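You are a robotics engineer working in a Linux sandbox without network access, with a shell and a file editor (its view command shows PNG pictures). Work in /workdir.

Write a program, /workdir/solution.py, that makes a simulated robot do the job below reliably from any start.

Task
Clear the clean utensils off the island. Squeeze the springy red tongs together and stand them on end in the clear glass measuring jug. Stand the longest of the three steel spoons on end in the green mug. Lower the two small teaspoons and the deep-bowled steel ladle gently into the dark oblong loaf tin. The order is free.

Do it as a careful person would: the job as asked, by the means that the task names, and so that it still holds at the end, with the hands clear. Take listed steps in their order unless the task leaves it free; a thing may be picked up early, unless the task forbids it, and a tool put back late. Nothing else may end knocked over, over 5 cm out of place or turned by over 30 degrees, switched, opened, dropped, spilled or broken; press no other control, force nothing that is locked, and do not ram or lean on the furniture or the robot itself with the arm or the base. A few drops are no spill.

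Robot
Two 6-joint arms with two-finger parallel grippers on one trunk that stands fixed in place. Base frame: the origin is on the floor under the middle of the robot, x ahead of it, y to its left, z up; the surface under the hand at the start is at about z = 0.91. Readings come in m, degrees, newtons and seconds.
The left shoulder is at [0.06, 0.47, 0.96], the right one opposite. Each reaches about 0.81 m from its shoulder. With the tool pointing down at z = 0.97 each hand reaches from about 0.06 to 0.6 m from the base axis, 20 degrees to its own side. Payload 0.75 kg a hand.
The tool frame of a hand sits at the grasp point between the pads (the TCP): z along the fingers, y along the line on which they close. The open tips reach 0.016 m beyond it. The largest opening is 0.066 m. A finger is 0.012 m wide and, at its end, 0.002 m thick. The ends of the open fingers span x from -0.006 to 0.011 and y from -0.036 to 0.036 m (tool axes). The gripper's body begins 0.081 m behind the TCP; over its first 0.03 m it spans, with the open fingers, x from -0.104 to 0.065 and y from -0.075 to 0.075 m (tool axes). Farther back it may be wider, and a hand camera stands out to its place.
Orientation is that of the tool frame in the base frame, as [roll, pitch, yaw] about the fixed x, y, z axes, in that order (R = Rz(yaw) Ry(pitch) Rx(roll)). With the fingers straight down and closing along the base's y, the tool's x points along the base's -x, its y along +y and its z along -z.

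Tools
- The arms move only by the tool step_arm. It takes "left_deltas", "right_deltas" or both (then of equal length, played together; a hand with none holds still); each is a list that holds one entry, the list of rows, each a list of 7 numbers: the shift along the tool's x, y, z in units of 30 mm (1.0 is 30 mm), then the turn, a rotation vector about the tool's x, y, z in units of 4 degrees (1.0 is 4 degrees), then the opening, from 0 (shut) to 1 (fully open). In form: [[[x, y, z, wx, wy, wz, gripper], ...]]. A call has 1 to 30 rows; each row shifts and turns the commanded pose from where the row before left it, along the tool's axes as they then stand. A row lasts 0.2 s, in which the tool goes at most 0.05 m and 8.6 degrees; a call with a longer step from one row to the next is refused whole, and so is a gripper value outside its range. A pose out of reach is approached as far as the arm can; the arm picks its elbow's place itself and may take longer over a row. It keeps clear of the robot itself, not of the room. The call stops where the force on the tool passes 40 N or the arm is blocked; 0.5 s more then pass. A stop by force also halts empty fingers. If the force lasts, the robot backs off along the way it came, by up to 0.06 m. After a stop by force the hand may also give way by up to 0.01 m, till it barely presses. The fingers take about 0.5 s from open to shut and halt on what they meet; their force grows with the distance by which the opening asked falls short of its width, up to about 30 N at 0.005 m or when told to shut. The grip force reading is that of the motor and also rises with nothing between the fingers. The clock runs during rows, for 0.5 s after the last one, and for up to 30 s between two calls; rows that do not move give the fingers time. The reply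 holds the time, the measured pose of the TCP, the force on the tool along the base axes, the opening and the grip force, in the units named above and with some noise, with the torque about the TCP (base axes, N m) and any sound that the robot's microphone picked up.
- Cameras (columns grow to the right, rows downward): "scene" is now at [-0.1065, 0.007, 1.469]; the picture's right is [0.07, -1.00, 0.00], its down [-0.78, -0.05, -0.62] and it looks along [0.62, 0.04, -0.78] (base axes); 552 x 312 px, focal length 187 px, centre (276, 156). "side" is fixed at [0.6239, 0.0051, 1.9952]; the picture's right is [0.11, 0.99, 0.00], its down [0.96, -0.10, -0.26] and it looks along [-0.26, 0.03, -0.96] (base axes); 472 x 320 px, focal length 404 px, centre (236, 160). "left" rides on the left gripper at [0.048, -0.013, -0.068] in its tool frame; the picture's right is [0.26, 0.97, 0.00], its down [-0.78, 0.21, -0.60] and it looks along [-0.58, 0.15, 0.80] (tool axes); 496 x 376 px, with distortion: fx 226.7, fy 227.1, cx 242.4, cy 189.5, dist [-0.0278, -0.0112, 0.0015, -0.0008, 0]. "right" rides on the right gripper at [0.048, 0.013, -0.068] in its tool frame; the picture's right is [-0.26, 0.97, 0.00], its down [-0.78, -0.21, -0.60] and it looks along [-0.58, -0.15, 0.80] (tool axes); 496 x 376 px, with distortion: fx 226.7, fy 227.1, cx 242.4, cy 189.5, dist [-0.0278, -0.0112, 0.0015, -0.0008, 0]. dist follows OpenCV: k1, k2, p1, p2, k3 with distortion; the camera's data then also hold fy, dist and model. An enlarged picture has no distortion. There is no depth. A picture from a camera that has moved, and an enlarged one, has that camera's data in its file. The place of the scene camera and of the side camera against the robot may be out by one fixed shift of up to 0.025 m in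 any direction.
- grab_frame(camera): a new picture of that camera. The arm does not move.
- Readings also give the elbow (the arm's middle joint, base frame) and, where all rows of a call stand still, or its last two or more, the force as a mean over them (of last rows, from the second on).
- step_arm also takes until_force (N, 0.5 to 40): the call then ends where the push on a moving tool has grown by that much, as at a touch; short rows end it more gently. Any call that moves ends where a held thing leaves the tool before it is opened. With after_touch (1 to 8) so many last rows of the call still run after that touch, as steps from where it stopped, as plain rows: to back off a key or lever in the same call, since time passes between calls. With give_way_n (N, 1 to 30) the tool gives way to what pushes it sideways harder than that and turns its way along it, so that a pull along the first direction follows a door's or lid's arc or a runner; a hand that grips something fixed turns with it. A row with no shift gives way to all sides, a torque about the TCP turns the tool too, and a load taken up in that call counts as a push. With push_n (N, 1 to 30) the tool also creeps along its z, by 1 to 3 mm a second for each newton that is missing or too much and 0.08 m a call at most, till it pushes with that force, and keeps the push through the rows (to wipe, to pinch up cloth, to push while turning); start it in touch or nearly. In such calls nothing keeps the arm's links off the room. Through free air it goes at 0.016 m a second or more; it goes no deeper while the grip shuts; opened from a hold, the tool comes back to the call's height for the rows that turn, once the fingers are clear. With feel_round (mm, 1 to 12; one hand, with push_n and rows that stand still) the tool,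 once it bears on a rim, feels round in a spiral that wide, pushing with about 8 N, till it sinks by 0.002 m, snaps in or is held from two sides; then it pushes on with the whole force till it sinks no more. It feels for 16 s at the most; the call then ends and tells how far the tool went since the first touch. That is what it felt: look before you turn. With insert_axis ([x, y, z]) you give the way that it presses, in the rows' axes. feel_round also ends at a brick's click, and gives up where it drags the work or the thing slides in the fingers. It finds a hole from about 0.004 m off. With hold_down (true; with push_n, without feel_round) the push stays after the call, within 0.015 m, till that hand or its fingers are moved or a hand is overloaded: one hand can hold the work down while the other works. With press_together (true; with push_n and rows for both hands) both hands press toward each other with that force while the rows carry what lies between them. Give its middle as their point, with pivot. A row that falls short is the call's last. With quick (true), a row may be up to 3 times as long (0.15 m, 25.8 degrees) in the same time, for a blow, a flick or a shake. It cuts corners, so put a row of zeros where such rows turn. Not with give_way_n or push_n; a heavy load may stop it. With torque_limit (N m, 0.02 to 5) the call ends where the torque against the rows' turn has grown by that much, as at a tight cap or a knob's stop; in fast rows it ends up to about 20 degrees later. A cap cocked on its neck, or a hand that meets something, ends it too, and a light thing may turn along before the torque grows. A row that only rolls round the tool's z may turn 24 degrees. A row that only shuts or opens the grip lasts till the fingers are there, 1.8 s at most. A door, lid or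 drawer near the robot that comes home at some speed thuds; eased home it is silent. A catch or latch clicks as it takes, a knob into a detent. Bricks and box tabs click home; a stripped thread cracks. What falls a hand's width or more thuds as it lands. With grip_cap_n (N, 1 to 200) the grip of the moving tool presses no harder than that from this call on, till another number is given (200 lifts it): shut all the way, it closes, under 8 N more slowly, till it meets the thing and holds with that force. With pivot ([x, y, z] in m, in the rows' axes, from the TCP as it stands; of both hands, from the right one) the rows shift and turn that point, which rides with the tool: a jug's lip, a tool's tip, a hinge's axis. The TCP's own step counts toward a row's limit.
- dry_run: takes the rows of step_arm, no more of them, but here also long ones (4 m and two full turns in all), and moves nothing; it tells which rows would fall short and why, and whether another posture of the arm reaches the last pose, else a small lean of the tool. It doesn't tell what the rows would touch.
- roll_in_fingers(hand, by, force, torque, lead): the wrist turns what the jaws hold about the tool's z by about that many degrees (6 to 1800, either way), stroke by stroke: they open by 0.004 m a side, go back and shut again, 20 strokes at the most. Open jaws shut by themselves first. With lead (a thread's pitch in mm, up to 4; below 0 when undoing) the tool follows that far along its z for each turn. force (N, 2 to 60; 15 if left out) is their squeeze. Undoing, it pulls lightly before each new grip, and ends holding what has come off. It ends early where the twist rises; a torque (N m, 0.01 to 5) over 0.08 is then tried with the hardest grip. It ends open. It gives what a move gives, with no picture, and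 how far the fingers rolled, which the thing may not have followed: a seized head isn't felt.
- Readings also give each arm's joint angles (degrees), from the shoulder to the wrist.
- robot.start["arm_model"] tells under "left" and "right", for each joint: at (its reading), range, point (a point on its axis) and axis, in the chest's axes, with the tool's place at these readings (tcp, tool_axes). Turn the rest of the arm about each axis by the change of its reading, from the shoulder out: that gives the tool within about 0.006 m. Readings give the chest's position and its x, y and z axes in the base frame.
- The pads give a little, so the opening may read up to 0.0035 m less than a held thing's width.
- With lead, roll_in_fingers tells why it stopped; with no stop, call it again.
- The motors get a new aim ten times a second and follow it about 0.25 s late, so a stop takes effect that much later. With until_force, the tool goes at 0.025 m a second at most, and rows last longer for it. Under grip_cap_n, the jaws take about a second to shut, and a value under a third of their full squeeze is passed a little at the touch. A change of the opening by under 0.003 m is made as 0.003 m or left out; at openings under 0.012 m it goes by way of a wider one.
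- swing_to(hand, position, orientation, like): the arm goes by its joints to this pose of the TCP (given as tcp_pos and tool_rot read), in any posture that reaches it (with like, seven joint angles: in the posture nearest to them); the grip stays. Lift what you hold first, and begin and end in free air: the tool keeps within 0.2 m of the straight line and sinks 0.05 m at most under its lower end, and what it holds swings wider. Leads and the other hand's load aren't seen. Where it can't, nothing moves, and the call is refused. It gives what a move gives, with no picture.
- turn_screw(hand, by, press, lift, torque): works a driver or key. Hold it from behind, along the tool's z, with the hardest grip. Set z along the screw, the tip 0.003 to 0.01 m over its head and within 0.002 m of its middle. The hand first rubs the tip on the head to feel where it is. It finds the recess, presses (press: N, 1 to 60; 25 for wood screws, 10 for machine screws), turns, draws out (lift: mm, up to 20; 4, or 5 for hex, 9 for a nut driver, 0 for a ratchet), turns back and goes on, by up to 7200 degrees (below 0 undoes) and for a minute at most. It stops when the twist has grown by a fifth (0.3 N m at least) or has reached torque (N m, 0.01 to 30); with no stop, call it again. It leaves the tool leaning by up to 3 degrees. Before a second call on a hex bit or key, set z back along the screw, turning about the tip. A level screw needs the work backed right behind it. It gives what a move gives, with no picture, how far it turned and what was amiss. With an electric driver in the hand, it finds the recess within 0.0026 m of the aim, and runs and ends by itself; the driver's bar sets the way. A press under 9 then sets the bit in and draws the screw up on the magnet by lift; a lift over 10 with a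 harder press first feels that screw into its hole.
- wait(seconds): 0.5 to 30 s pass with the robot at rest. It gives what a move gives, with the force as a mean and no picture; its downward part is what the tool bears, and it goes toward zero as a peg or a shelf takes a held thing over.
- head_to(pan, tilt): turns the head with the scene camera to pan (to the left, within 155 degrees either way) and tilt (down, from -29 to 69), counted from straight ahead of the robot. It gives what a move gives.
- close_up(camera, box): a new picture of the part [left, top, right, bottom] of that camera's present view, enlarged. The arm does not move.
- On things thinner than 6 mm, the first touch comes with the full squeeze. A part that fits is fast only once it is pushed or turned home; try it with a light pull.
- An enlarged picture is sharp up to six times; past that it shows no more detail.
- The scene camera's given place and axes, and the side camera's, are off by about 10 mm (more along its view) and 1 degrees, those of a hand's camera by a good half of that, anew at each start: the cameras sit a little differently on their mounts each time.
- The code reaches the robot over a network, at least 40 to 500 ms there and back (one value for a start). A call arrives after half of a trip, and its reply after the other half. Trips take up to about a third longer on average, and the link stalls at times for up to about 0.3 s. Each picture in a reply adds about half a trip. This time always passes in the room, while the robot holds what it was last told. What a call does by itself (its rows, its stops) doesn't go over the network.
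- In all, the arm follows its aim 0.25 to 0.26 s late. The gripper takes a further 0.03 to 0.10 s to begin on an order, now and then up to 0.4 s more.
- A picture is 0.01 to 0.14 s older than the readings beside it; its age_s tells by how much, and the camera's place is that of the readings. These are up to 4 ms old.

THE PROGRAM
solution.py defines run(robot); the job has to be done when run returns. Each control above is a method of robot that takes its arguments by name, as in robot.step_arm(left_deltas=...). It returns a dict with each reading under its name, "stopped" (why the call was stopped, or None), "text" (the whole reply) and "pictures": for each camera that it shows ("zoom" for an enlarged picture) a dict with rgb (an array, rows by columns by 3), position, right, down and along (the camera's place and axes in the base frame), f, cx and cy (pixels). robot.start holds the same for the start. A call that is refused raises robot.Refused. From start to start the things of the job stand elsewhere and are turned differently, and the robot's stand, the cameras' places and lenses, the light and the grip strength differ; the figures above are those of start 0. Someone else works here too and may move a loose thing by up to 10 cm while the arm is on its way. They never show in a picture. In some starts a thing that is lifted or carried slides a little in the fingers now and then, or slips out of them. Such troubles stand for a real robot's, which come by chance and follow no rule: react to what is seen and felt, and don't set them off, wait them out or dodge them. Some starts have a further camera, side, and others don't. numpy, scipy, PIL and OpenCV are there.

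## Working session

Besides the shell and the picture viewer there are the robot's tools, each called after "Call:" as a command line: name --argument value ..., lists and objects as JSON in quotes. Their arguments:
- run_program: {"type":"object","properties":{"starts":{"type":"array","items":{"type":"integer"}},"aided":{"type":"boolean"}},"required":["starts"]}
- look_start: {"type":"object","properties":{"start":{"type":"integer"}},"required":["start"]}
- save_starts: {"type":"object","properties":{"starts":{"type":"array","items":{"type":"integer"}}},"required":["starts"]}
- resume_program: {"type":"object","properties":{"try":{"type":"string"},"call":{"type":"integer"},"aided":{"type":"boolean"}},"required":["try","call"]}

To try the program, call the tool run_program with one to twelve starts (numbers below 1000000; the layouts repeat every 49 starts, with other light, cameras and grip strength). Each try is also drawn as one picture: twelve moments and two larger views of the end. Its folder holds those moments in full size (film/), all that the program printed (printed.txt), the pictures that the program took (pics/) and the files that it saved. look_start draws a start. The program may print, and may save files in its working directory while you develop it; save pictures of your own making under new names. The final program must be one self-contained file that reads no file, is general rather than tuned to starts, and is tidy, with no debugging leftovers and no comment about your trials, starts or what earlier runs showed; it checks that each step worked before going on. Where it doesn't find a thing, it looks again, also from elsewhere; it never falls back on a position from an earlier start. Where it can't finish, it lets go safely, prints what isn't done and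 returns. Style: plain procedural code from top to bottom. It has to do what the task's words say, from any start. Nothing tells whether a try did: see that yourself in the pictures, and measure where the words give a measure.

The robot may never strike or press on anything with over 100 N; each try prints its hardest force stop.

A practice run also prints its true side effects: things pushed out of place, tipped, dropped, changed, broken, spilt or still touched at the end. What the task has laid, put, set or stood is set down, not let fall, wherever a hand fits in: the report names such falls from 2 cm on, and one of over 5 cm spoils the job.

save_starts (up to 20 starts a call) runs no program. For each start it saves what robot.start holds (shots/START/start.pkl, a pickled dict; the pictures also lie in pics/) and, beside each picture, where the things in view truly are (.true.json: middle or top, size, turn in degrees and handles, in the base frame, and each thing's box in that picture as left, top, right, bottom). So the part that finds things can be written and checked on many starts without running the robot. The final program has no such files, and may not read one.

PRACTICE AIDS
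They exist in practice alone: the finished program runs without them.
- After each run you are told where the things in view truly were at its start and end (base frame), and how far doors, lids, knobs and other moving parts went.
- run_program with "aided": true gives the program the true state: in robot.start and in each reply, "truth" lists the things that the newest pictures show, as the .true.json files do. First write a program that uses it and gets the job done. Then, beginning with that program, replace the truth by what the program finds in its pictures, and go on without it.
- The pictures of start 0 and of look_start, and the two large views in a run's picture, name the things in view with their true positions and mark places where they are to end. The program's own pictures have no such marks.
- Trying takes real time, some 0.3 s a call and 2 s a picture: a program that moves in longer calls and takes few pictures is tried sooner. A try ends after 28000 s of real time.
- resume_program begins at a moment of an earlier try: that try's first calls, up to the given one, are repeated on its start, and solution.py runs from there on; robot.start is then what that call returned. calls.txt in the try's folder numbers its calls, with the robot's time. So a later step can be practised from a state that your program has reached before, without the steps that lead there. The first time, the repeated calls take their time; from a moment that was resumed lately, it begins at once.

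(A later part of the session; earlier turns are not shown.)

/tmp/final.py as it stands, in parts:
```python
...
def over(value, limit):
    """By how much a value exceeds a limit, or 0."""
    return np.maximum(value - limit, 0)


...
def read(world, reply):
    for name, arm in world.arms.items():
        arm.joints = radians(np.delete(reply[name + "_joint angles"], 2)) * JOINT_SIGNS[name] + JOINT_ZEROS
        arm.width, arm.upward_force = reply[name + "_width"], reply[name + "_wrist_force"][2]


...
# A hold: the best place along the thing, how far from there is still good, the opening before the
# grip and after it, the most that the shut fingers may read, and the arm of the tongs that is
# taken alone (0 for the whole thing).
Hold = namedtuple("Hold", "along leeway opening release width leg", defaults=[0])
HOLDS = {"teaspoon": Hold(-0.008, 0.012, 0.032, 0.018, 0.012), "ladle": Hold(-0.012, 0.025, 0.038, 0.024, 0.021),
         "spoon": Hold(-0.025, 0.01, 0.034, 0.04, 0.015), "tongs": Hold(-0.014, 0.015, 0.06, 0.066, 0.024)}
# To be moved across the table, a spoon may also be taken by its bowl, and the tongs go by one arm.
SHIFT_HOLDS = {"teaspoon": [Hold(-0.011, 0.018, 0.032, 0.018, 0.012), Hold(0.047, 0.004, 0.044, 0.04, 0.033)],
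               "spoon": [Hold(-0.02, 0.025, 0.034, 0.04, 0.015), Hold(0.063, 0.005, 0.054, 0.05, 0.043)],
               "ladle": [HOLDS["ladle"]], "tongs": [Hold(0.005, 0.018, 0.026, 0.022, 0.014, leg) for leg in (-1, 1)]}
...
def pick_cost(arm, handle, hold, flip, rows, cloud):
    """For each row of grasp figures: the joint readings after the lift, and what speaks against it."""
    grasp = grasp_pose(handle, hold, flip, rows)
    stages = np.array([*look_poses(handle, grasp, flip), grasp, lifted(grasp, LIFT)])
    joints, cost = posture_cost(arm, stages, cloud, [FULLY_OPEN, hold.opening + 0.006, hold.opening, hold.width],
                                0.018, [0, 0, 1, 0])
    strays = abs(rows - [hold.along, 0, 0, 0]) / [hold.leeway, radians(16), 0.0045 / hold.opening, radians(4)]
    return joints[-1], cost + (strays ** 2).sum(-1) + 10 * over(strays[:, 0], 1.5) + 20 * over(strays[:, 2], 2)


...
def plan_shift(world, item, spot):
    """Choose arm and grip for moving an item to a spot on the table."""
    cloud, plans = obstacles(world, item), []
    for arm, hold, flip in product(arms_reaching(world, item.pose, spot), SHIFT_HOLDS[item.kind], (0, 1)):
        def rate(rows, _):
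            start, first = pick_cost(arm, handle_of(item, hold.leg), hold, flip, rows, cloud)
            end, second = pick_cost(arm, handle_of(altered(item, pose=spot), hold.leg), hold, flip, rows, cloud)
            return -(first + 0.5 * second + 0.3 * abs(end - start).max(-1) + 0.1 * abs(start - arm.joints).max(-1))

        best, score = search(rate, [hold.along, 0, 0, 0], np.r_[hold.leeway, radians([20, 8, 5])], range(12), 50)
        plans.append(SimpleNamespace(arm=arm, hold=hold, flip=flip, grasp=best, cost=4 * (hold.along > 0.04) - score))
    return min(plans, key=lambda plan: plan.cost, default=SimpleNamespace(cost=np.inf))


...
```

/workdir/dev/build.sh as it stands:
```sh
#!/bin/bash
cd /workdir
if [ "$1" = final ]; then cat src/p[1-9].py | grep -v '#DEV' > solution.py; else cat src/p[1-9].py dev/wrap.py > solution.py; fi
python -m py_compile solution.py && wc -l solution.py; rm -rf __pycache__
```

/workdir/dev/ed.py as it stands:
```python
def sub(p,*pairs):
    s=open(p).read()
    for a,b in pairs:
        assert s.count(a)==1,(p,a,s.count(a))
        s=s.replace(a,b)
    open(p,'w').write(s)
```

```bash
cd /workdir; cat src/p7.py
```

```text
# ---------------------------------------------------------------- picking and placing

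def look_again(world, arm, item, near):
    """Correct the item's pose with the hand camera; someone may have moved it meanwhile."""
    others = [thing for thing in world.things if thing is not item and thing.kind != "jug"]
    view, spread = without_things(take_view(world, arm), others), 0.004 if near else 0.01
    fit = fit_lying(view, item, spread, least=0.3, keep_roll=near)
    moved = norm(place_of(handle_of(fit) - handle_of(item)))
    note("look", spread, item.kind, round(fit.score, 2), fit.roll, np.round(place_of(fit.pose - item.pose), 4))  #DEV
    keep("look", views=[view], kind=item.kind, pose=fit.pose, roll=fit.roll, guess=item.pose, guess_roll=item.roll, score=fit.score, spread=spread)  #DEV
    least, farthest = (0.33, 3.5 * spread) if item.kind in world.failures else (0.45, 2.5 * spread)
    if fit.score < least or moved > farthest:
        forget(world, item)
        raise Trouble(f"there is no sign of the {item.kind} at the mapped place")
    item.pose, item.roll = fit.pose, fit.roll


def may_hold(arm, item):
    """A thin steel handle can sink into the pads until the fingers read shut."""
    return arm.width > EMPTY or (item.kind in STEEL and not arm.slipped)


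def check_grip(arm, item, hold):
    by_one_leg = item.kind == "tongs" and not hold.leg and arm.width < 0.008
    if not may_hold(arm, item) or by_one_leg or arm.width > hold.width:
        raise Trouble(f"the fingers aren't holding the {item.kind}")


def rolls_in_hand(arm, item):
    """A flat handle is held by its edges or, if the fingers are nearly shut, by its faces."""
    if item.kind in STEEL and arm.width < 0.3 * HOLDS[item.kind].width:
        return SIDEWAYS
    return [pi if item.roll == pi else 0]


def pick(world, plan, item):
    """Home in on the item with the hand camera, feel for the table and shut the fingers on the handle."""
    arm, hold = plan.arm, plan.hold

    def grasp():
        return grasp_pose(handle_of(item, hold.leg), hold, plan.flip, plan.grasp)

    far, near = look_poses(item.pose, grasp(), plan.flip)
    balls = np.vstack([hand_balls(arm), finger_balls(hold.opening)])
    travel(world, arm, joints_for(arm, pose(*sidestep(world, arm, item, balls, near, [place_of(far - near)])) @ far))
    look_again(world, arm, item, near=False)
    arm.opening = hold.opening + 0.006
    move_straight(world, arm, look_poses(item.pose, grasp(), plan.flip)[1])
    look_again(world, arm, item, near=True)
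    arm.opening = hold.opening
    for height in (0.03, 0.013):
        move_straight(world, arm, lifted(grasp(), height), 0.2)
        note("down", np.round(place_of(tool_pose(arm)) - place_of(lifted(grasp(), height)), 4))  #DEV
        if norm(place_of(tool_pose(arm) - lifted(grasp(), height))) > 0.013:
            raise Trouble(f"something is in the fingers' way to the {item.kind}")
    tips = carried(tool_pose(arm), line([-0.0045, 0.0095] * 2, np.repeat([-0.5, 0.5], 2) * arm.opening, FINGER_LENGTH))
    floor = TABLE + (0.005 if item.kind == "tongs" else -0.002)
    left = lower(world, arm, tool_pose(arm)[2, 3] - tips[:, 2].min() + floor)
    tool = tool_pose(arm)
    note("touch", round(left, 4), np.round(place_of(tool) - place_of(grasp()), 4))  #DEV
    if left > (0.018 if item.kind in world.failures else 0.009):
        raise Trouble(f"the fingers didn't get down beside the {item.kind}")
    arm.squeeze, arm.slipped = FIRM, False
    set_opening(world, arm, 0)
    note("shut", arm.width, np.round(place_of(tool_pose(arm)) - place_of(tool), 4))  #DEV
    check_grip(arm, item, hold)
    handle = in_hand(tool, handle_of(item, hold.leg))
    item.roll = min(rolls_in_hand(arm, item), key=lambda roll: abs(roll - item.roll))
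    arm.load, arm.hold, arm.picked_at = item, hold, tool
    arm.grip = handle @ inv(handle_line(item.kind, item.roll, hold.leg))
    keep("grip", arm=arm.name, kind=item.kind, grip=arm.grip, tool=tool)  #DEV


def lift(world, arm, height):
    """Raise the load off the table, first drawing it out from under a rim or a handle if need be."""
    tool = tool_pose(arm)
    aside = pose(*sidestep(world, arm, arm.load, hand_balls(arm), tool, line(0, 0, [0.012, height])))
    if place_of(aside).any():
        move_straight(world, arm, lifted(aside @ tool, 0.012), 0.2)
    move_straight(world, arm, lifted(aside @ tool, height), 0.4)
    check_grip(arm, arm.load, arm.hold)


def measure_grip(arm, views, earlier):
    """See from outside how the load has slid, swung or rolled in the fingers; gives how far it has moved."""
    item, tool, grip = arm.load, tool_pose(arm), arm.grip
    check_grip(arm, item, arm.hold)
    changes = [only_new(view, before) for view, before in zip(views, earlier)]
    handle, fits = grip @ handle_line(item.kind, item.roll), []
    starts = [(slide, 0, 0, swing, 0) for slide in (-0.02, 0, 0.025, 0.05) for swing in np.linspace(-1.2, 1.2, 9)]
    for roll in rolls_in_hand(arm, item):
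        model = TONGS_SHUT if item.kind == "tongs" else MODELS[item.kind][roll]
        model = model[(model[:, 7] > 0) | (abs(model[:, 1]) < 0.012)]

        def grips(rows):
            slide, aside, out, swing, skew = np.moveaxis(rows, -1, 0)
            slip = PADS @ pose(0, aside, out, pitch=swing) @ pose(yaw=skew) @ inv(PADS)
            return slip @ handle @ pose(slide) @ inv(handle_line(item.kind, roll))

        def rate(rows, radius):
            doubt = abs(rows) @ [2.5, 0, 0, 0.15, 0.7] + 2200 * (rows[:, 1:3] ** 2).sum(-1)
            return sum(match(view, model, tool @ grips(rows), radius)[0] for view in changes) - doubt

        best, score = search(rate, starts, [0.015, 0.003, 0.003, 0.3, 0.05], [6] * 5 + [3] * 7, 900)
        note("held", item.kind, roll, arm.width, round(score, 2), round(rate(np.zeros((1, 5)), 3)[0], 2), np.round(best * [1000, 1000, 1000, 57.3, 57.3]))  #DEV
        fits.append((score, grips(best), roll))
        if roll == item.roll:
            fits.append((rate(np.zeros((1, 5)), 3)[0] + 0.05, grip, roll))
    if arm.width < EMPTY and max(fit[0] for fit in fits) < 0.75:
        raise Trouble(f"there is no sign of the {item.kind} in the fingers")
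    _, arm.grip, item.roll = max(fits, key=lambda fit: fit[0])
    keep("held", views=views, before=earlier, kind=item.kind, roll=item.roll, tool=tool, grip=grip, fit=arm.grip, score=score)  #DEV
    return norm(carried(arm.grip - grip, body_points(held_model(arm))), axis=1).max()


def let_go(world, arm, opening):
    arm.load = None
    set_opening(world, arm, opening, 4)


def lay_down(world, arm, rest):
    """Put what the hand holds on the table, with the tool at this pose."""
    droop = over(TABLE, carried(rest @ arm.grip, body_points(held_model(arm)))[:, 2].min())
    if norm(place_of(rest - tool_pose(arm))[:2]) > 0.02:
        travel(world, arm, joints_for(arm, lifted(rest, droop + 0.05)))
    move_straight(world, arm, lifted(rest, droop + 0.014), 0.25)
    lower(world, arm, rest[2, 3] + 0.001)
    let_go(world, arm, arm.hold.release)
    rise(world, arm, LIFT)


def shift(world, item, vessel):
    """Move an item that is hemmed in or too far away to where it can be gripped well."""
    spot = free_spot(world, item, vessel)
    plan = plan_shift(world, item, spot)
    note("shift", item.kind, np.round(place_of(item.pose), 3), np.round(place_of(spot), 3), round(plan.cost, 1), plan.cost < 1e9 and (plan.arm.name, plan.flip, plan.hold.leg, plan.hold.along, np.round(plan.grasp, 3)))  #DEV
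    if plan.cost > 80:
        raise Trouble(f"neither hand can get at the {item.kind}")
    pick(world, plan, item)
    lift(world, plan.arm, 0.03)
    lay_down(world, plan.arm, spot @ inv(plan.arm.grip))
    item.pose = spot


def bring_over(world, arm, vessel, earlier, limit):
    """Hold the load just above the vessel, however it lies in the fingers; gives the figures for putting it in."""
    for _ in range(4):
        figures, cost = plan_placing(world, arm, vessel)
        note("placing", round(cost, 1), np.round(figures, 3))  #DEV
        if cost > limit:
            break
        above = item_stages(vessel, arm.load.kind, figures)[0] @ inv(arm.grip)
        travel(world, arm, joints_for(arm, above), SWINGS if vessel.kind in ROUND else (0,))
        views = retaken(world, earlier)
        moved = measure_grip(arm, views, earlier)
        if not any(is_there(view, vessel) for view in views):
            forget(world, vessel)
            raise Trouble(f"there is no sign of the {vessel.kind} at the mapped place")
        if moved < 0.015:
            return figures
    raise Trouble(f"the fingers have a bad hold on the {arm.load.kind}")


def put_in(world, arm, vessel, figures):
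    """Lower the load until it bears, let go and draw the fingers back, clear of the rim."""
    item = arm.load
    above, halfway, rest = item_stages(vessel, item.kind, figures) @ inv(arm.grip)
    for tool in (above, halfway, lifted(rest, 0.016)):
        if not attempt(world, move_straight, arm, tool, 0.22) or tool_pose(arm)[2, 3] > tool[2, 3] + 0.01:
            attempt(world, rise, arm, tool_pose(arm)[2, 3] - tool[2, 3] + 0.004)
            break
        note("in", np.round(place_of(tool_pose(arm) - tool), 4), arm.upward_force, arm.width)  #DEV
    left = lower(world, arm, rest[2, 3] - 0.006) if may_hold(arm, item) else 0
    if left > 0.032 and may_hold(arm, item):
        arm.squeeze = FIRM
        move_straight(world, arm, above, 0.3)
        raise Trouble(f"the {item.kind} won't go down into the {vessel.kind}")
    note("set down", round(tool_pose(arm)[2, 3] - rest[2, 3] + 0.006, 4), np.round(place_of(tool_pose(arm)) - place_of(rest), 4), arm.width)  #DEV
    item.pose, item.placed = tool_pose(arm) @ arm.grip, True
    let_go(world, arm, arm.hold.release)
    if vessel.kind == "tin":
        rise(world, arm, above[2, 3] + 0.015 - tool_pose(arm)[2, 3])
    else:
        rise(world, arm, 0.012)
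        move_straight(world, arm, tool_pose(arm) @ pose(z=-0.07), 0.3)


def check_inside(world, item, vessel, figures, views):
    """Find the item where it has come to rest in the vessel."""
    model, starts, spread = model_of(item), figures, [0.012, 0.012, 0.04, 0.3, 0.12]
    if vessel.kind in ROUND:
        model = model[model[:, 0] < END[item.kind] - RIM[vessel.kind] - 0.01]
        starts, spread = line(np.arange(0, 2 * pi, 0.5), radians(22), 0), [0.5, 0.1, 0.1]

    def rate(rows, radius):
        poses = item_stages(vessel, item.kind, rows)[2]
        return np.mean([match(view, model, poses, radius, 0)[0] for view in views], 0) / over(model[:, 7], 0).sum()

    best, score = search(rate, starts, spread, [6, 6, 6, 3, 3, 3, 3], 900)
    item.pose = item_stages(vessel, item.kind, best)[2]
    note("inside", item.kind, round(score, 2), np.round(best - figures, 3))  #DEV
    keep("inside", views=views, kind=item.kind, roll=item.roll, vessel=vessel, pose=item.pose, figures=figures, score=score)  #DEV
    if score < 0.15:
        forget(world, item)
        raise Trouble(f"there is no sign of the {item.kind} in the {vessel.kind}")


def put_away(world, item, vessel):
    """Take one item to its vessel, or first to a better place if it is hard to get at."""
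    plan = plan_job(world, item, vessel)
    note("plan", item.kind, round(plan.cost, 1), round(plan.picking, 1), plan.cost < 1e9 and (plan.arm.name, plan.flip, round(plan.grasp[0], 3), np.round(degrees(plan.grasp[1:]))))  #DEV
    if plan.picking > (11, 25, 60)[min(world.shifts.count(item.kind), 2)]:
        world.shifts.append(item.kind)
        shift(world, item, vessel)
        return
    if plan.cost > 150:
        raise Trouble(f"neither arm can take the {item.kind} to the {vessel.kind}")
    arm, helper = sorted(world.arms.values(), key=lambda arm: arm is not plan.arm)
    spots = place_of(item.pose) + [0, 0, LIFT], place_of(vessel.pose) + [0, 0, RIM[vessel.kind] + 0.03]
    stand_by(world, helper, np.mean(spots, 0))
    over_item, over_vessel = ([close_view(world, spot, 0.27), close_view(world, spot, 0.2, helper)] for spot in spots)
    pick(world, plan, item)
    lift(world, arm, LIFT)
    measure_grip(arm, retaken(world, over_item), over_item)
    figures = bring_over(world, arm, vessel, over_vessel, plan.cost + 20 if vessel.kind == "tin" else 150)
    put_in(world, arm, vessel, figures)
    if vessel.kind == "tin":
        set_opening(world, arm, FULLY_OPEN)
        check_inside(world, item, vessel, figures, [take_view(world, arm)])
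    else:
        stand_by(world, arm)
        check_inside(world, item, vessel, figures, list(map(only_new, retaken(world, over_vessel), over_vessel)))


def clear_hand(world, arm):
    """Put back what the hand still holds and take the arm out of the way."""
    if arm.load and may_hold(arm, arm.load):
        arm.squeeze = FIRM
        rise(world, arm, over(TABLE + 0.12, tool_pose(arm)[2, 3]))
        lay_down(world, arm, arm.picked_at)
    elif arm.load:
        arm.load.pose = tool_pose(arm)
        forget(world, arm.load)
        arm.load = None
    if arm.opening < 0.01:
        set_opening(world, arm, arm.width + 0.014)
    if tool_pose(arm)[2, 3] < TABLE + 0.1:
        rise(world, arm, TABLE + 0.13 - tool_pose(arm)[2, 3])
    stand_by(world, arm)


def attempt(world, step, *arguments):
    """Carry out a step; tells whether it went through, and says why if it didn't."""
    try:
        step(world, *arguments)
    except (Trouble, world.robot.Refused) as trouble:
        note("TROUBLE", trouble)  #DEV
        print(f"Setback: {trouble}.")
        return False
    return True


def clear_hands(world):
    for arm in sorted(world.arms.values(), key=lambda arm: arm.load is None):
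        for _ in range(3):
            if attempt(world, clear_hand, arm):
                break


def set_up(robot):
    """Start the records, take the arms out of the view and aim the head at the island."""
    world = SimpleNamespace(robot=robot, things=[], arms={}, shifts=[], failures=[], last_seen=[])
    for name in SIDE:
        tool = pose(*robot.start[name + "_tcp_pos"], *radians(robot.start[name + "_tool_rot"]))
        world.arms[name] = SimpleNamespace(
            name=name, base=np.eye(4), offsets=np.zeros(6), seat=np.eye(4), sightings=[], directions=np.zeros(6),
            mount=inv(tool) @ given_camera(robot.start["pictures"][name]),
            opening=FULLY_OPEN, squeeze=FIRM, load=None, slipped=False)
    read(world, robot.start)
    for arm in world.arms.values():
        arm.aim = arm.joints
    clear_hands(world)
    robot.head_to(pan=0, tilt=45)
    world.head = given_camera(robot.grab_frame(camera="scene")["pictures"]["scene"])
    return world


def next_item(world):
    """The utensil to do next: those for the tin first, and one that gave trouble after the others."""
    waiting = [thing for kind, vessel in VESSEL_FOR.items() for thing in of_kind(world, kind)
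               if not thing.placed and of_kind(world, vessel) and world.failures.count(kind) < 7 * COUNTS[kind]]
    return min(waiting, key=lambda thing: world.failures.count(thing.kind) // (2 * COUNTS[thing.kind]), default=None)


def run(robot):
    """Map the island, calibrate the arms and put the utensils away one by one."""
    world = set_up(robot)
    level_head(world)
    survey(world)
    keep("map", things=world.things, head=world.head)  #DEV
    for arm in world.arms.values():
        for _ in range(2):
            if world.things and not is_calibrated(arm):
                attempt(world, calibrate_arm, arm)
                clear_hands(world)
        note("arm", np.round(degrees(arm.offsets), 1), np.round(place_of(arm.seat), 4))  #DEV
        keep("arm", arm=arm)  #DEV
    find(world, "bowl", world.views)
    searches = 0
    for _ in range(40):
        item = next_item(world)
        if item:
            if not attempt(world, put_away, item, of_kind(world, VESSEL_FOR[item.kind])[0]):
                world.failures.append(item.kind)
        elif missing(world) and searches < 3:
            searches += 1
            attempt(world, look_around)
        else:
            break
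        clear_hands(world)
        if item:
            survey(world)
    for kind, vessel in VESSEL_FOR.items():
        if sum(thing.placed for thing in of_kind(world, kind)) < COUNTS[kind]:
            print(f"Not done: putting the {kind} in the {vessel}.")
```

```bash
cd /workdir; cat dev/ed.py; python - <<'E'
exec(open('dev/ed.py').read())
sub('src/p5.py',
('''# grip and after it, the most that the shut fingers may read, and the arm of the tongs that is
# taken alone (0 for the whole thing).
Hold = namedtuple("Hold", "along leeway opening release width leg", defaults=[0])
''','''# grip and after it, the most that the shut fingers may read, the arm of the tongs that is
# taken alone (0 for the whole thing), and what speaks against this hold.
Hold = namedtuple("Hold", "along leeway opening release width leg cost", defaults=[0, 0])
'''),
('''Hold(0.047, 0.004, 0.044, 0.04, 0.033)]''','''Hold(0.047, 0.004, 0.044, 0.04, 0.033, cost=4)]'''),
('''Hold(0.063, 0.005, 0.054, 0.05, 0.043)]''','''Hold(0.063, 0.005, 0.054, 0.05, 0.043, cost=4)]'''),
('''cost=4 * (hold.along > 0.04) - score))''','''cost=hold.cost - score))'''),
('''    return joints[-1], cost + (strays ** 2).sum(-1) + 10 * over(strays[:, 0], 1.5) + 20 * over(strays[:, 2], 2)
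''','''    cost += (strays ** 2).sum(-1) + 10 * over(strays[:, 0], 1.5) + 2.5 * over(degrees(abs(rows[:, 2])), 16)
    return joints[-1], cost
'''))
E
cat src/p[1-9].py | grep -v '#DEV' > /tmp/final.py; python dev/lint.py; awk 'length>120' /tmp/final.py; cat dev/res.py
```

```text
def sub(p,*pairs):
    s=open(p).read()
    for a,b in pairs:
        assert s.count(a)==1,(p,a,s.count(a))
        s=s.replace(a,b)
    open(p,'w').write(s)
no doc: ['place_of', 'lifted', 'shoulder', 'line', 'tin_model', 'mug_model', 'jug_model', 'new_thing', 'model_of', 'body_points', 'handle_of', 'pixels_of', 'outline', 'is_calibrated', 'read', 'move_straight', 'rise', 'held_model', 'arms_reaching', 'hand_camera', 'without_fingers', 'without_arm', 'retaken', 'of_kind', 'missing', 'check_grip', 'let_go', 'clear_hands']
undefined set()
# python dev/res.py rundir call held(0|1) placedkinds... : build a solution.py that resumes with restored state and does n jobs
exec(open('dev/v1.py').read())
import base64,zlib,subprocess
d,call,mode=sys.argv[1],int(sys.argv[2]),sys.argv[3]
L=load(d); n=0; before=[]
for l in L:
    if l[0]!='keep':
        n+=1
        if n>call: break
    before.append(l)
K=lambda tag:[l[2] for l in before if l[0]=='keep' and l[1]==tag]
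C=[l for l in before if l[0]!='keep']
M=K('map')[0]; things=M['things']
for k,g in zip(K('inside'),K('inside')):
    t=[t for t in things if t.kind==k['kind'] and not t.placed][0]; t.placed=True; t.pose=k['pose']
sc=[l for l in C if l[0]=='close_up' and l[1]['camera']=='scene'][:2]
S=dict(things=things,head=M['head'],arms={a['arm'].name:a['arm'] for a in K('arm')},first=[(l[1]['box'],l[2]['pictures']['zoom']) for l in sc],
       grip=K('grip')[-1],held=K('held')[-1]['fit'] if mode=='held' else None,look=K('look')[-1]['pose'],mode=mode,start=C[0][2],jobs=int(sys.argv[4]))
subprocess.run(['dev/build.sh'])
open('solution.py','a').write('''
import base64, zlib
S = pickle.loads(zlib.decompress(base64.b64decode("%s")))
def real_run(robot):
    world = SimpleNamespace(robot=robot, things=S["things"], arms=S["arms"], shifts=[], failures=[S["grip"]["kind"]], last_seen=[], head=S["head"])
    read(world, robot.wait(seconds=0.5)); robot.start = S["start"]
    world.first_views = [altered(make_view(p, world.head), arm=None, box=b, credit=0.0) for b, p in S["first"]]
    item = [t for t in world.things if t.kind == S["grip"]["kind"] and not t.placed][0]; item.pose = S["look"]
    for arm in world.arms.values():
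        arm.aim = arm.joints - drag(arm.joints, arm.directions); arm.opening = arm.width
    if S["mode"] == "held":
        arm = world.arms[S["grip"]["arm"]]
        arm.load, arm.hold, arm.picked_at, arm.grip, arm.opening = item, HOLDS[item.kind], S["grip"]["tool"], S["held"], 0
    clear_hands(world); survey(world)
    for _ in range(S["jobs"]):
        item = next_item(world)
        if not attempt(world, put_away, item, of_kind(world, VESSEL_FOR[item.kind])[0]):
            world.failures.append(item.kind)
        clear_hands(world); survey(world)
''' % base64.b64encode(zlib.compress(pickle.dumps(S))).decode())
```

```bash
cd /workdir; export OMP_NUM_THREADS=1; sed -n 125,150p runs/030_start143/calls.txt | cut -c1-150; python dev/res.py runs/030_start143 140 free 3; ls -la solution.py
```

```text
125 199.1 s close_up
126 199.3 s close_up
127 199.5 s close_up
128 205.3 s step_arm
129 205.4 s grab_frame
130 207.5 s step_arm
131 207.6 s grab_frame
132 209.4 s step_arm
133 210.8 s step_arm
134 212.2 s step_arm
135 213.7 s step_arm
136 215.1 s step_arm
137 215.9 s step_arm
138 216.9 s step_arm
139 219.4 s step_arm
140 221.2 s step_arm
141 226.7 s step_arm
142 228.6 s step_arm
143 228.7 s close_up
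144 228.9 s close_up
145 232.1 s close_up
146 237.8 s step_arm
147 237.9 s grab_frame
148 240.0 s step_arm
149 240.1 s grab_frame
150 241.8 s step_arm
1536 solution.py
-rw-r--r-- 1 agent agent 2830259 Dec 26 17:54 solution.py
```

Call:
resume_program --try "030_start143" --call 140 --aided true

```text
start 143: the program crashed; ended at 379 s after 101 calls; force stops 0; side effects: none; picture: runs/031_start143/film.png
truly, at the start (base frame, m): tongs middle [0.424, 0.073, 0.925], turned 96.0 degrees; measuring jug top [0.58, 0.12, 0.917], turned -90.0 degrees; spoon middle [0.39, 0.33, 0.919], turned -90.0 degrees; mug top [0.589, 0.313, 0.917], turned 115.0 degrees; teaspoon middle [0.462, 0.347, 0.917], turned -97.0 degrees; loaf tin middle [0.3, 0.12, 0.945], turned -90.0 degrees; teaspoon middle [0.308, 0.349, 0.917], turned -83.0 degrees; sauce ladle middle [0.542, -0.051, 0.94], turned 78.0 degrees; mug middle [0.582, 0.329, 0.957], turned 115.0 degrees; split vanilla pod middle [0.605, 0.429, 0.912], turned -98.0 degrees; sugar bowl middle [0.545, 0.65, 0.946], turned -90.0 degrees; measuring jug middle [0.58, 0.143, 0.969], turned -90.0 degrees; spent vanilla pod middle [0.676, 0.501, 0.912], turned -86.0 degrees
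truly, at the end (base frame, m): tongs middle [0.424, 0.073, 0.925], turned 96.0 degrees; measuring jug top [0.58, 0.12, 0.917], turned -90.0 degrees; spoon middle [0.39, 0.33, 0.919], turned -90.0 degrees; mug top [0.59, 0.313, 0.917], turned 114.0 degrees; teaspoon middle [0.288, 0.12, 0.921], turned -93.0 degrees; loaf tin middle [0.3, 0.12, 0.945], turned -90.0 degrees; teaspoon middle [0.317, 0.117, 0.921], turned -87.0 degrees; sauce ladle middle [0.309, 0.117, 0.941], turned 87.0 degrees; sugar bowl middle [0.545, 0.65, 0.946], turned -90.0 degrees; mug middle [0.582, 0.329, 0.957], turned 114.0 degrees; split vanilla pod middle [0.605, 0.429, 0.912], turned -98.0 degrees
truly, parts that move: kitchen timer dial turns from 0 (shut) to 355 (open) degrees: 0 at the start, 0 to 0 on the way, 0 at the end
Traceback (most recent call last):
  File "solution.py", line 1536, in run
    open("notes.txt", "w").write("\n".join(NOTES) + "\n"); pickle.dump(LOG, open("log.pkl", "wb"))
                                                           ~~~~~~~~~~~^^^^^^^^^^^^^^^^^^^^^^^^^^^^
_pickle.PicklingError: Can't pickle <class '<run_path>.Hold'>: import of module '<run_path>' failed
```

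```bash
cd /workdir; cat dev/wrap.py; grep -v '^.*lower\|there ' runs/031_start143/notes.txt | cut -c1-200 | head -70
```

```text
import pickle, copy, traceback, time
LOG = []; NOTES = []
def note(*a):
    NOTES.append("%d " % len([l for l in LOG if l[0] != 'keep']) + " ".join(str(x).replace("np.float64", "").replace("np.float32", "") for x in a))
def slim(x):
    if isinstance(x, SimpleNamespace): return SimpleNamespace(**{k: slim(v) for k, v in vars(x).items() if k not in ("cues", "widened")})
    if isinstance(x, list): return [slim(v) for v in x]
    return copy.deepcopy(x)
def keep(tag, **kw):
    LOG.append(("keep", tag, {k: slim(v) for k, v in kw.items()}))
class Proxy:
    def __init__(s, r): s.r = r; s.start = r.start; s.Refused = r.Refused; LOG.append(("start", {}, r.start))
    def __getattr__(s, n):
        def f(**kw):
            o = getattr(s.r, n)(**kw); LOG.append((n, kw, o))
            if o.get("stopped") and "as much as was asked" not in o["stopped"]: note("STOP", o["stopped"])
            return o
        return f
real_run = run
def run(robot):
    np.set_printoptions(suppress=True, precision=4, linewidth=200)
    try: real_run(Proxy(robot))
    except Exception: print(traceback.format_exc()[-200:]); note(traceback.format_exc())
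    finally:
        note("cpu", time.process_time())
        open("notes.txt", "w").write("\n".join(NOTES) + "\n"); pickle.dump(LOG, open("log.pkl", "wb"))
2 way None [0 0] 0 0.0
3 way None [0 0] 0 0.0
7 find teaspoon None [(0.72), (0.72), (0.6), (0.41)] [(0.72)] (array([0.53 , 0.301, 0.91 ]), 0)
7 plan teaspoon 23.4 21.6 ('left', 0, (-0.024), array([-12.,  17.,   5.]))
7 shift teaspoon [0.53  0.301 0.91 ] [0.47  0.341 0.91 ] 8.6 ('left', 1, 0, 0.047, array([ 0.048,  0.337,  0.079, -0.024]))
7 sidestep [-0.018 -0.018  0.   ] 0.0165 0.0039 -0.0001 0.0073
7 way None [0 0] 0 0.0
9 look 0.01 teaspoon 0.68 0 [0.0008 0.0017 0.    ]
11 look 0.004 teaspoon 0.69 0 [-0.0015  0.0012  0.    ]
12 down [-0.0023 -0.0025 -0.0013]
13 down [0.0028 0.0033 0.001 ]
17 relieved 0.0036 8.4
17 touch 0.0031 [0.0009 0.0044 0.0012]
18 shut 0.0271 [-0.0009  0.0006  0.0001]
18 sidestep [0. 0. 0.] 0.0003 0.0003 0.0081 0.0081
19 way teaspoon [0.12 0.16] 0 0.0
26 way None [0 0] 0 0.0
29 plan teaspoon 1.6 0.0 ('left', 1, (-0.007), array([-1.,  0., -0.]))
29 way None [0 0] 0 0.0
34 sidestep [0. 0. 0.] 0.0 0.0 0.035 0.035
34 way None [0 0] 0 0.0
36 look 0.01 teaspoon 0.66 0 [-0.0004 -0.0048  0.    ]
38 look 0.004 teaspoon 0.65 0 [0.0008 0.0022 0.    ]
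39 down [-0.0016 -0.0034  0.0002]
40 down [0.0011 0.0031 0.0003]
44 relieved 0.0035 11.7
44 touch 0.0028 [0.0011 0.0039 0.0008]
45 shut 0.0055 [-0.0016  0.0007 -0.    ]
45 sidestep [0. 0. 0.] 0.0 0.0 0.0241 0.0241
48 held teaspoon 0 0.0055 1.14 1.03 [ 0.  2.  1.  1. -2.]
48 placing 1.9 [-0.001  0.016 -0.007  0.136  3.135]
48 way teaspoon [0.    0.025] 0 0.0
51 held teaspoon 0 0.0055 1.19 1.1 [ 0. -0. -2. -0.  1.]
52 in [ 0.0028  0.0013 -0.0018] 5.5 0.0055
53 in [-0.0027 -0.0012  0.0007] 6.4 0.0055
54 in [0.0038 0.0013 0.0004] 6.0 0.0055
58 relieved 0.0045 12.2
58 set down 0.0103 [0.0034 0.0016 0.0043] 0.006
62 inside teaspoon 0.87 [-0.001 -0.005 -0.025 -0.584  0.018]
62 way None [0 0] 0 0.0
63 way None [0 0] 0 0.0
66 plan ladle 3.0 2.0 ('right', 0, (-0.03), array([-18.,  -3.,   0.]))
66 way None [0 0] 0 0.0
71 sidestep [0. 0. 0.] 0.0 0.0 0.035 0.035
71 way None [0 0] 0 0.0
73 look 0.01 ladle 0.65 0 [0.0004 0.002  0.    ]
75 look 0.004 ladle 0.77 0 [ 0.0002 -0.0049  0.    ]
76 down [-0.0047  0.0001 -0.0032]
77 down [ 0.0023 -0.0013  0.0013]
80 touch 0.0 [ 0.0022 -0.0004 -0.0017]
81 shut 0.0139 [0. 0. 0.]
81 sidestep [0. 0. 0.] 0.0 0.0 0.0259 0.0259
84 held ladle 0 0.0139 1.14 1.06 [ 5.  1. -1.  0. -0.]
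84 placing 0.4 [-0.    -0.     0.01  -0.009  0.   ]
84 way ladle [0.025 0.025] 0 0.0
87 held ladle 0 0.0139 1.09 0.99 [-2.  2.  1. -3.  0.]
88 in [-0.0001  0.0019  0.0053] -5.5 0.0139
89 in [ 0.0041 -0.002  -0.004 ] -0.9 0.0139
90 in [-0.0046  0.0014  0.0036] 7.0 0.0139
94 relieved 0.0089 -2.5
94 set down 0.0141 [-0.0076  0.0021  0.0081] 0.0144
98 inside ladle 0.59 [-0.025  0.013  0.195  0.028 -0.028]
98 way None [0 0] 0 0.0
99 way None [0 0] 0 0.0
102 cpu 29.721463446
```

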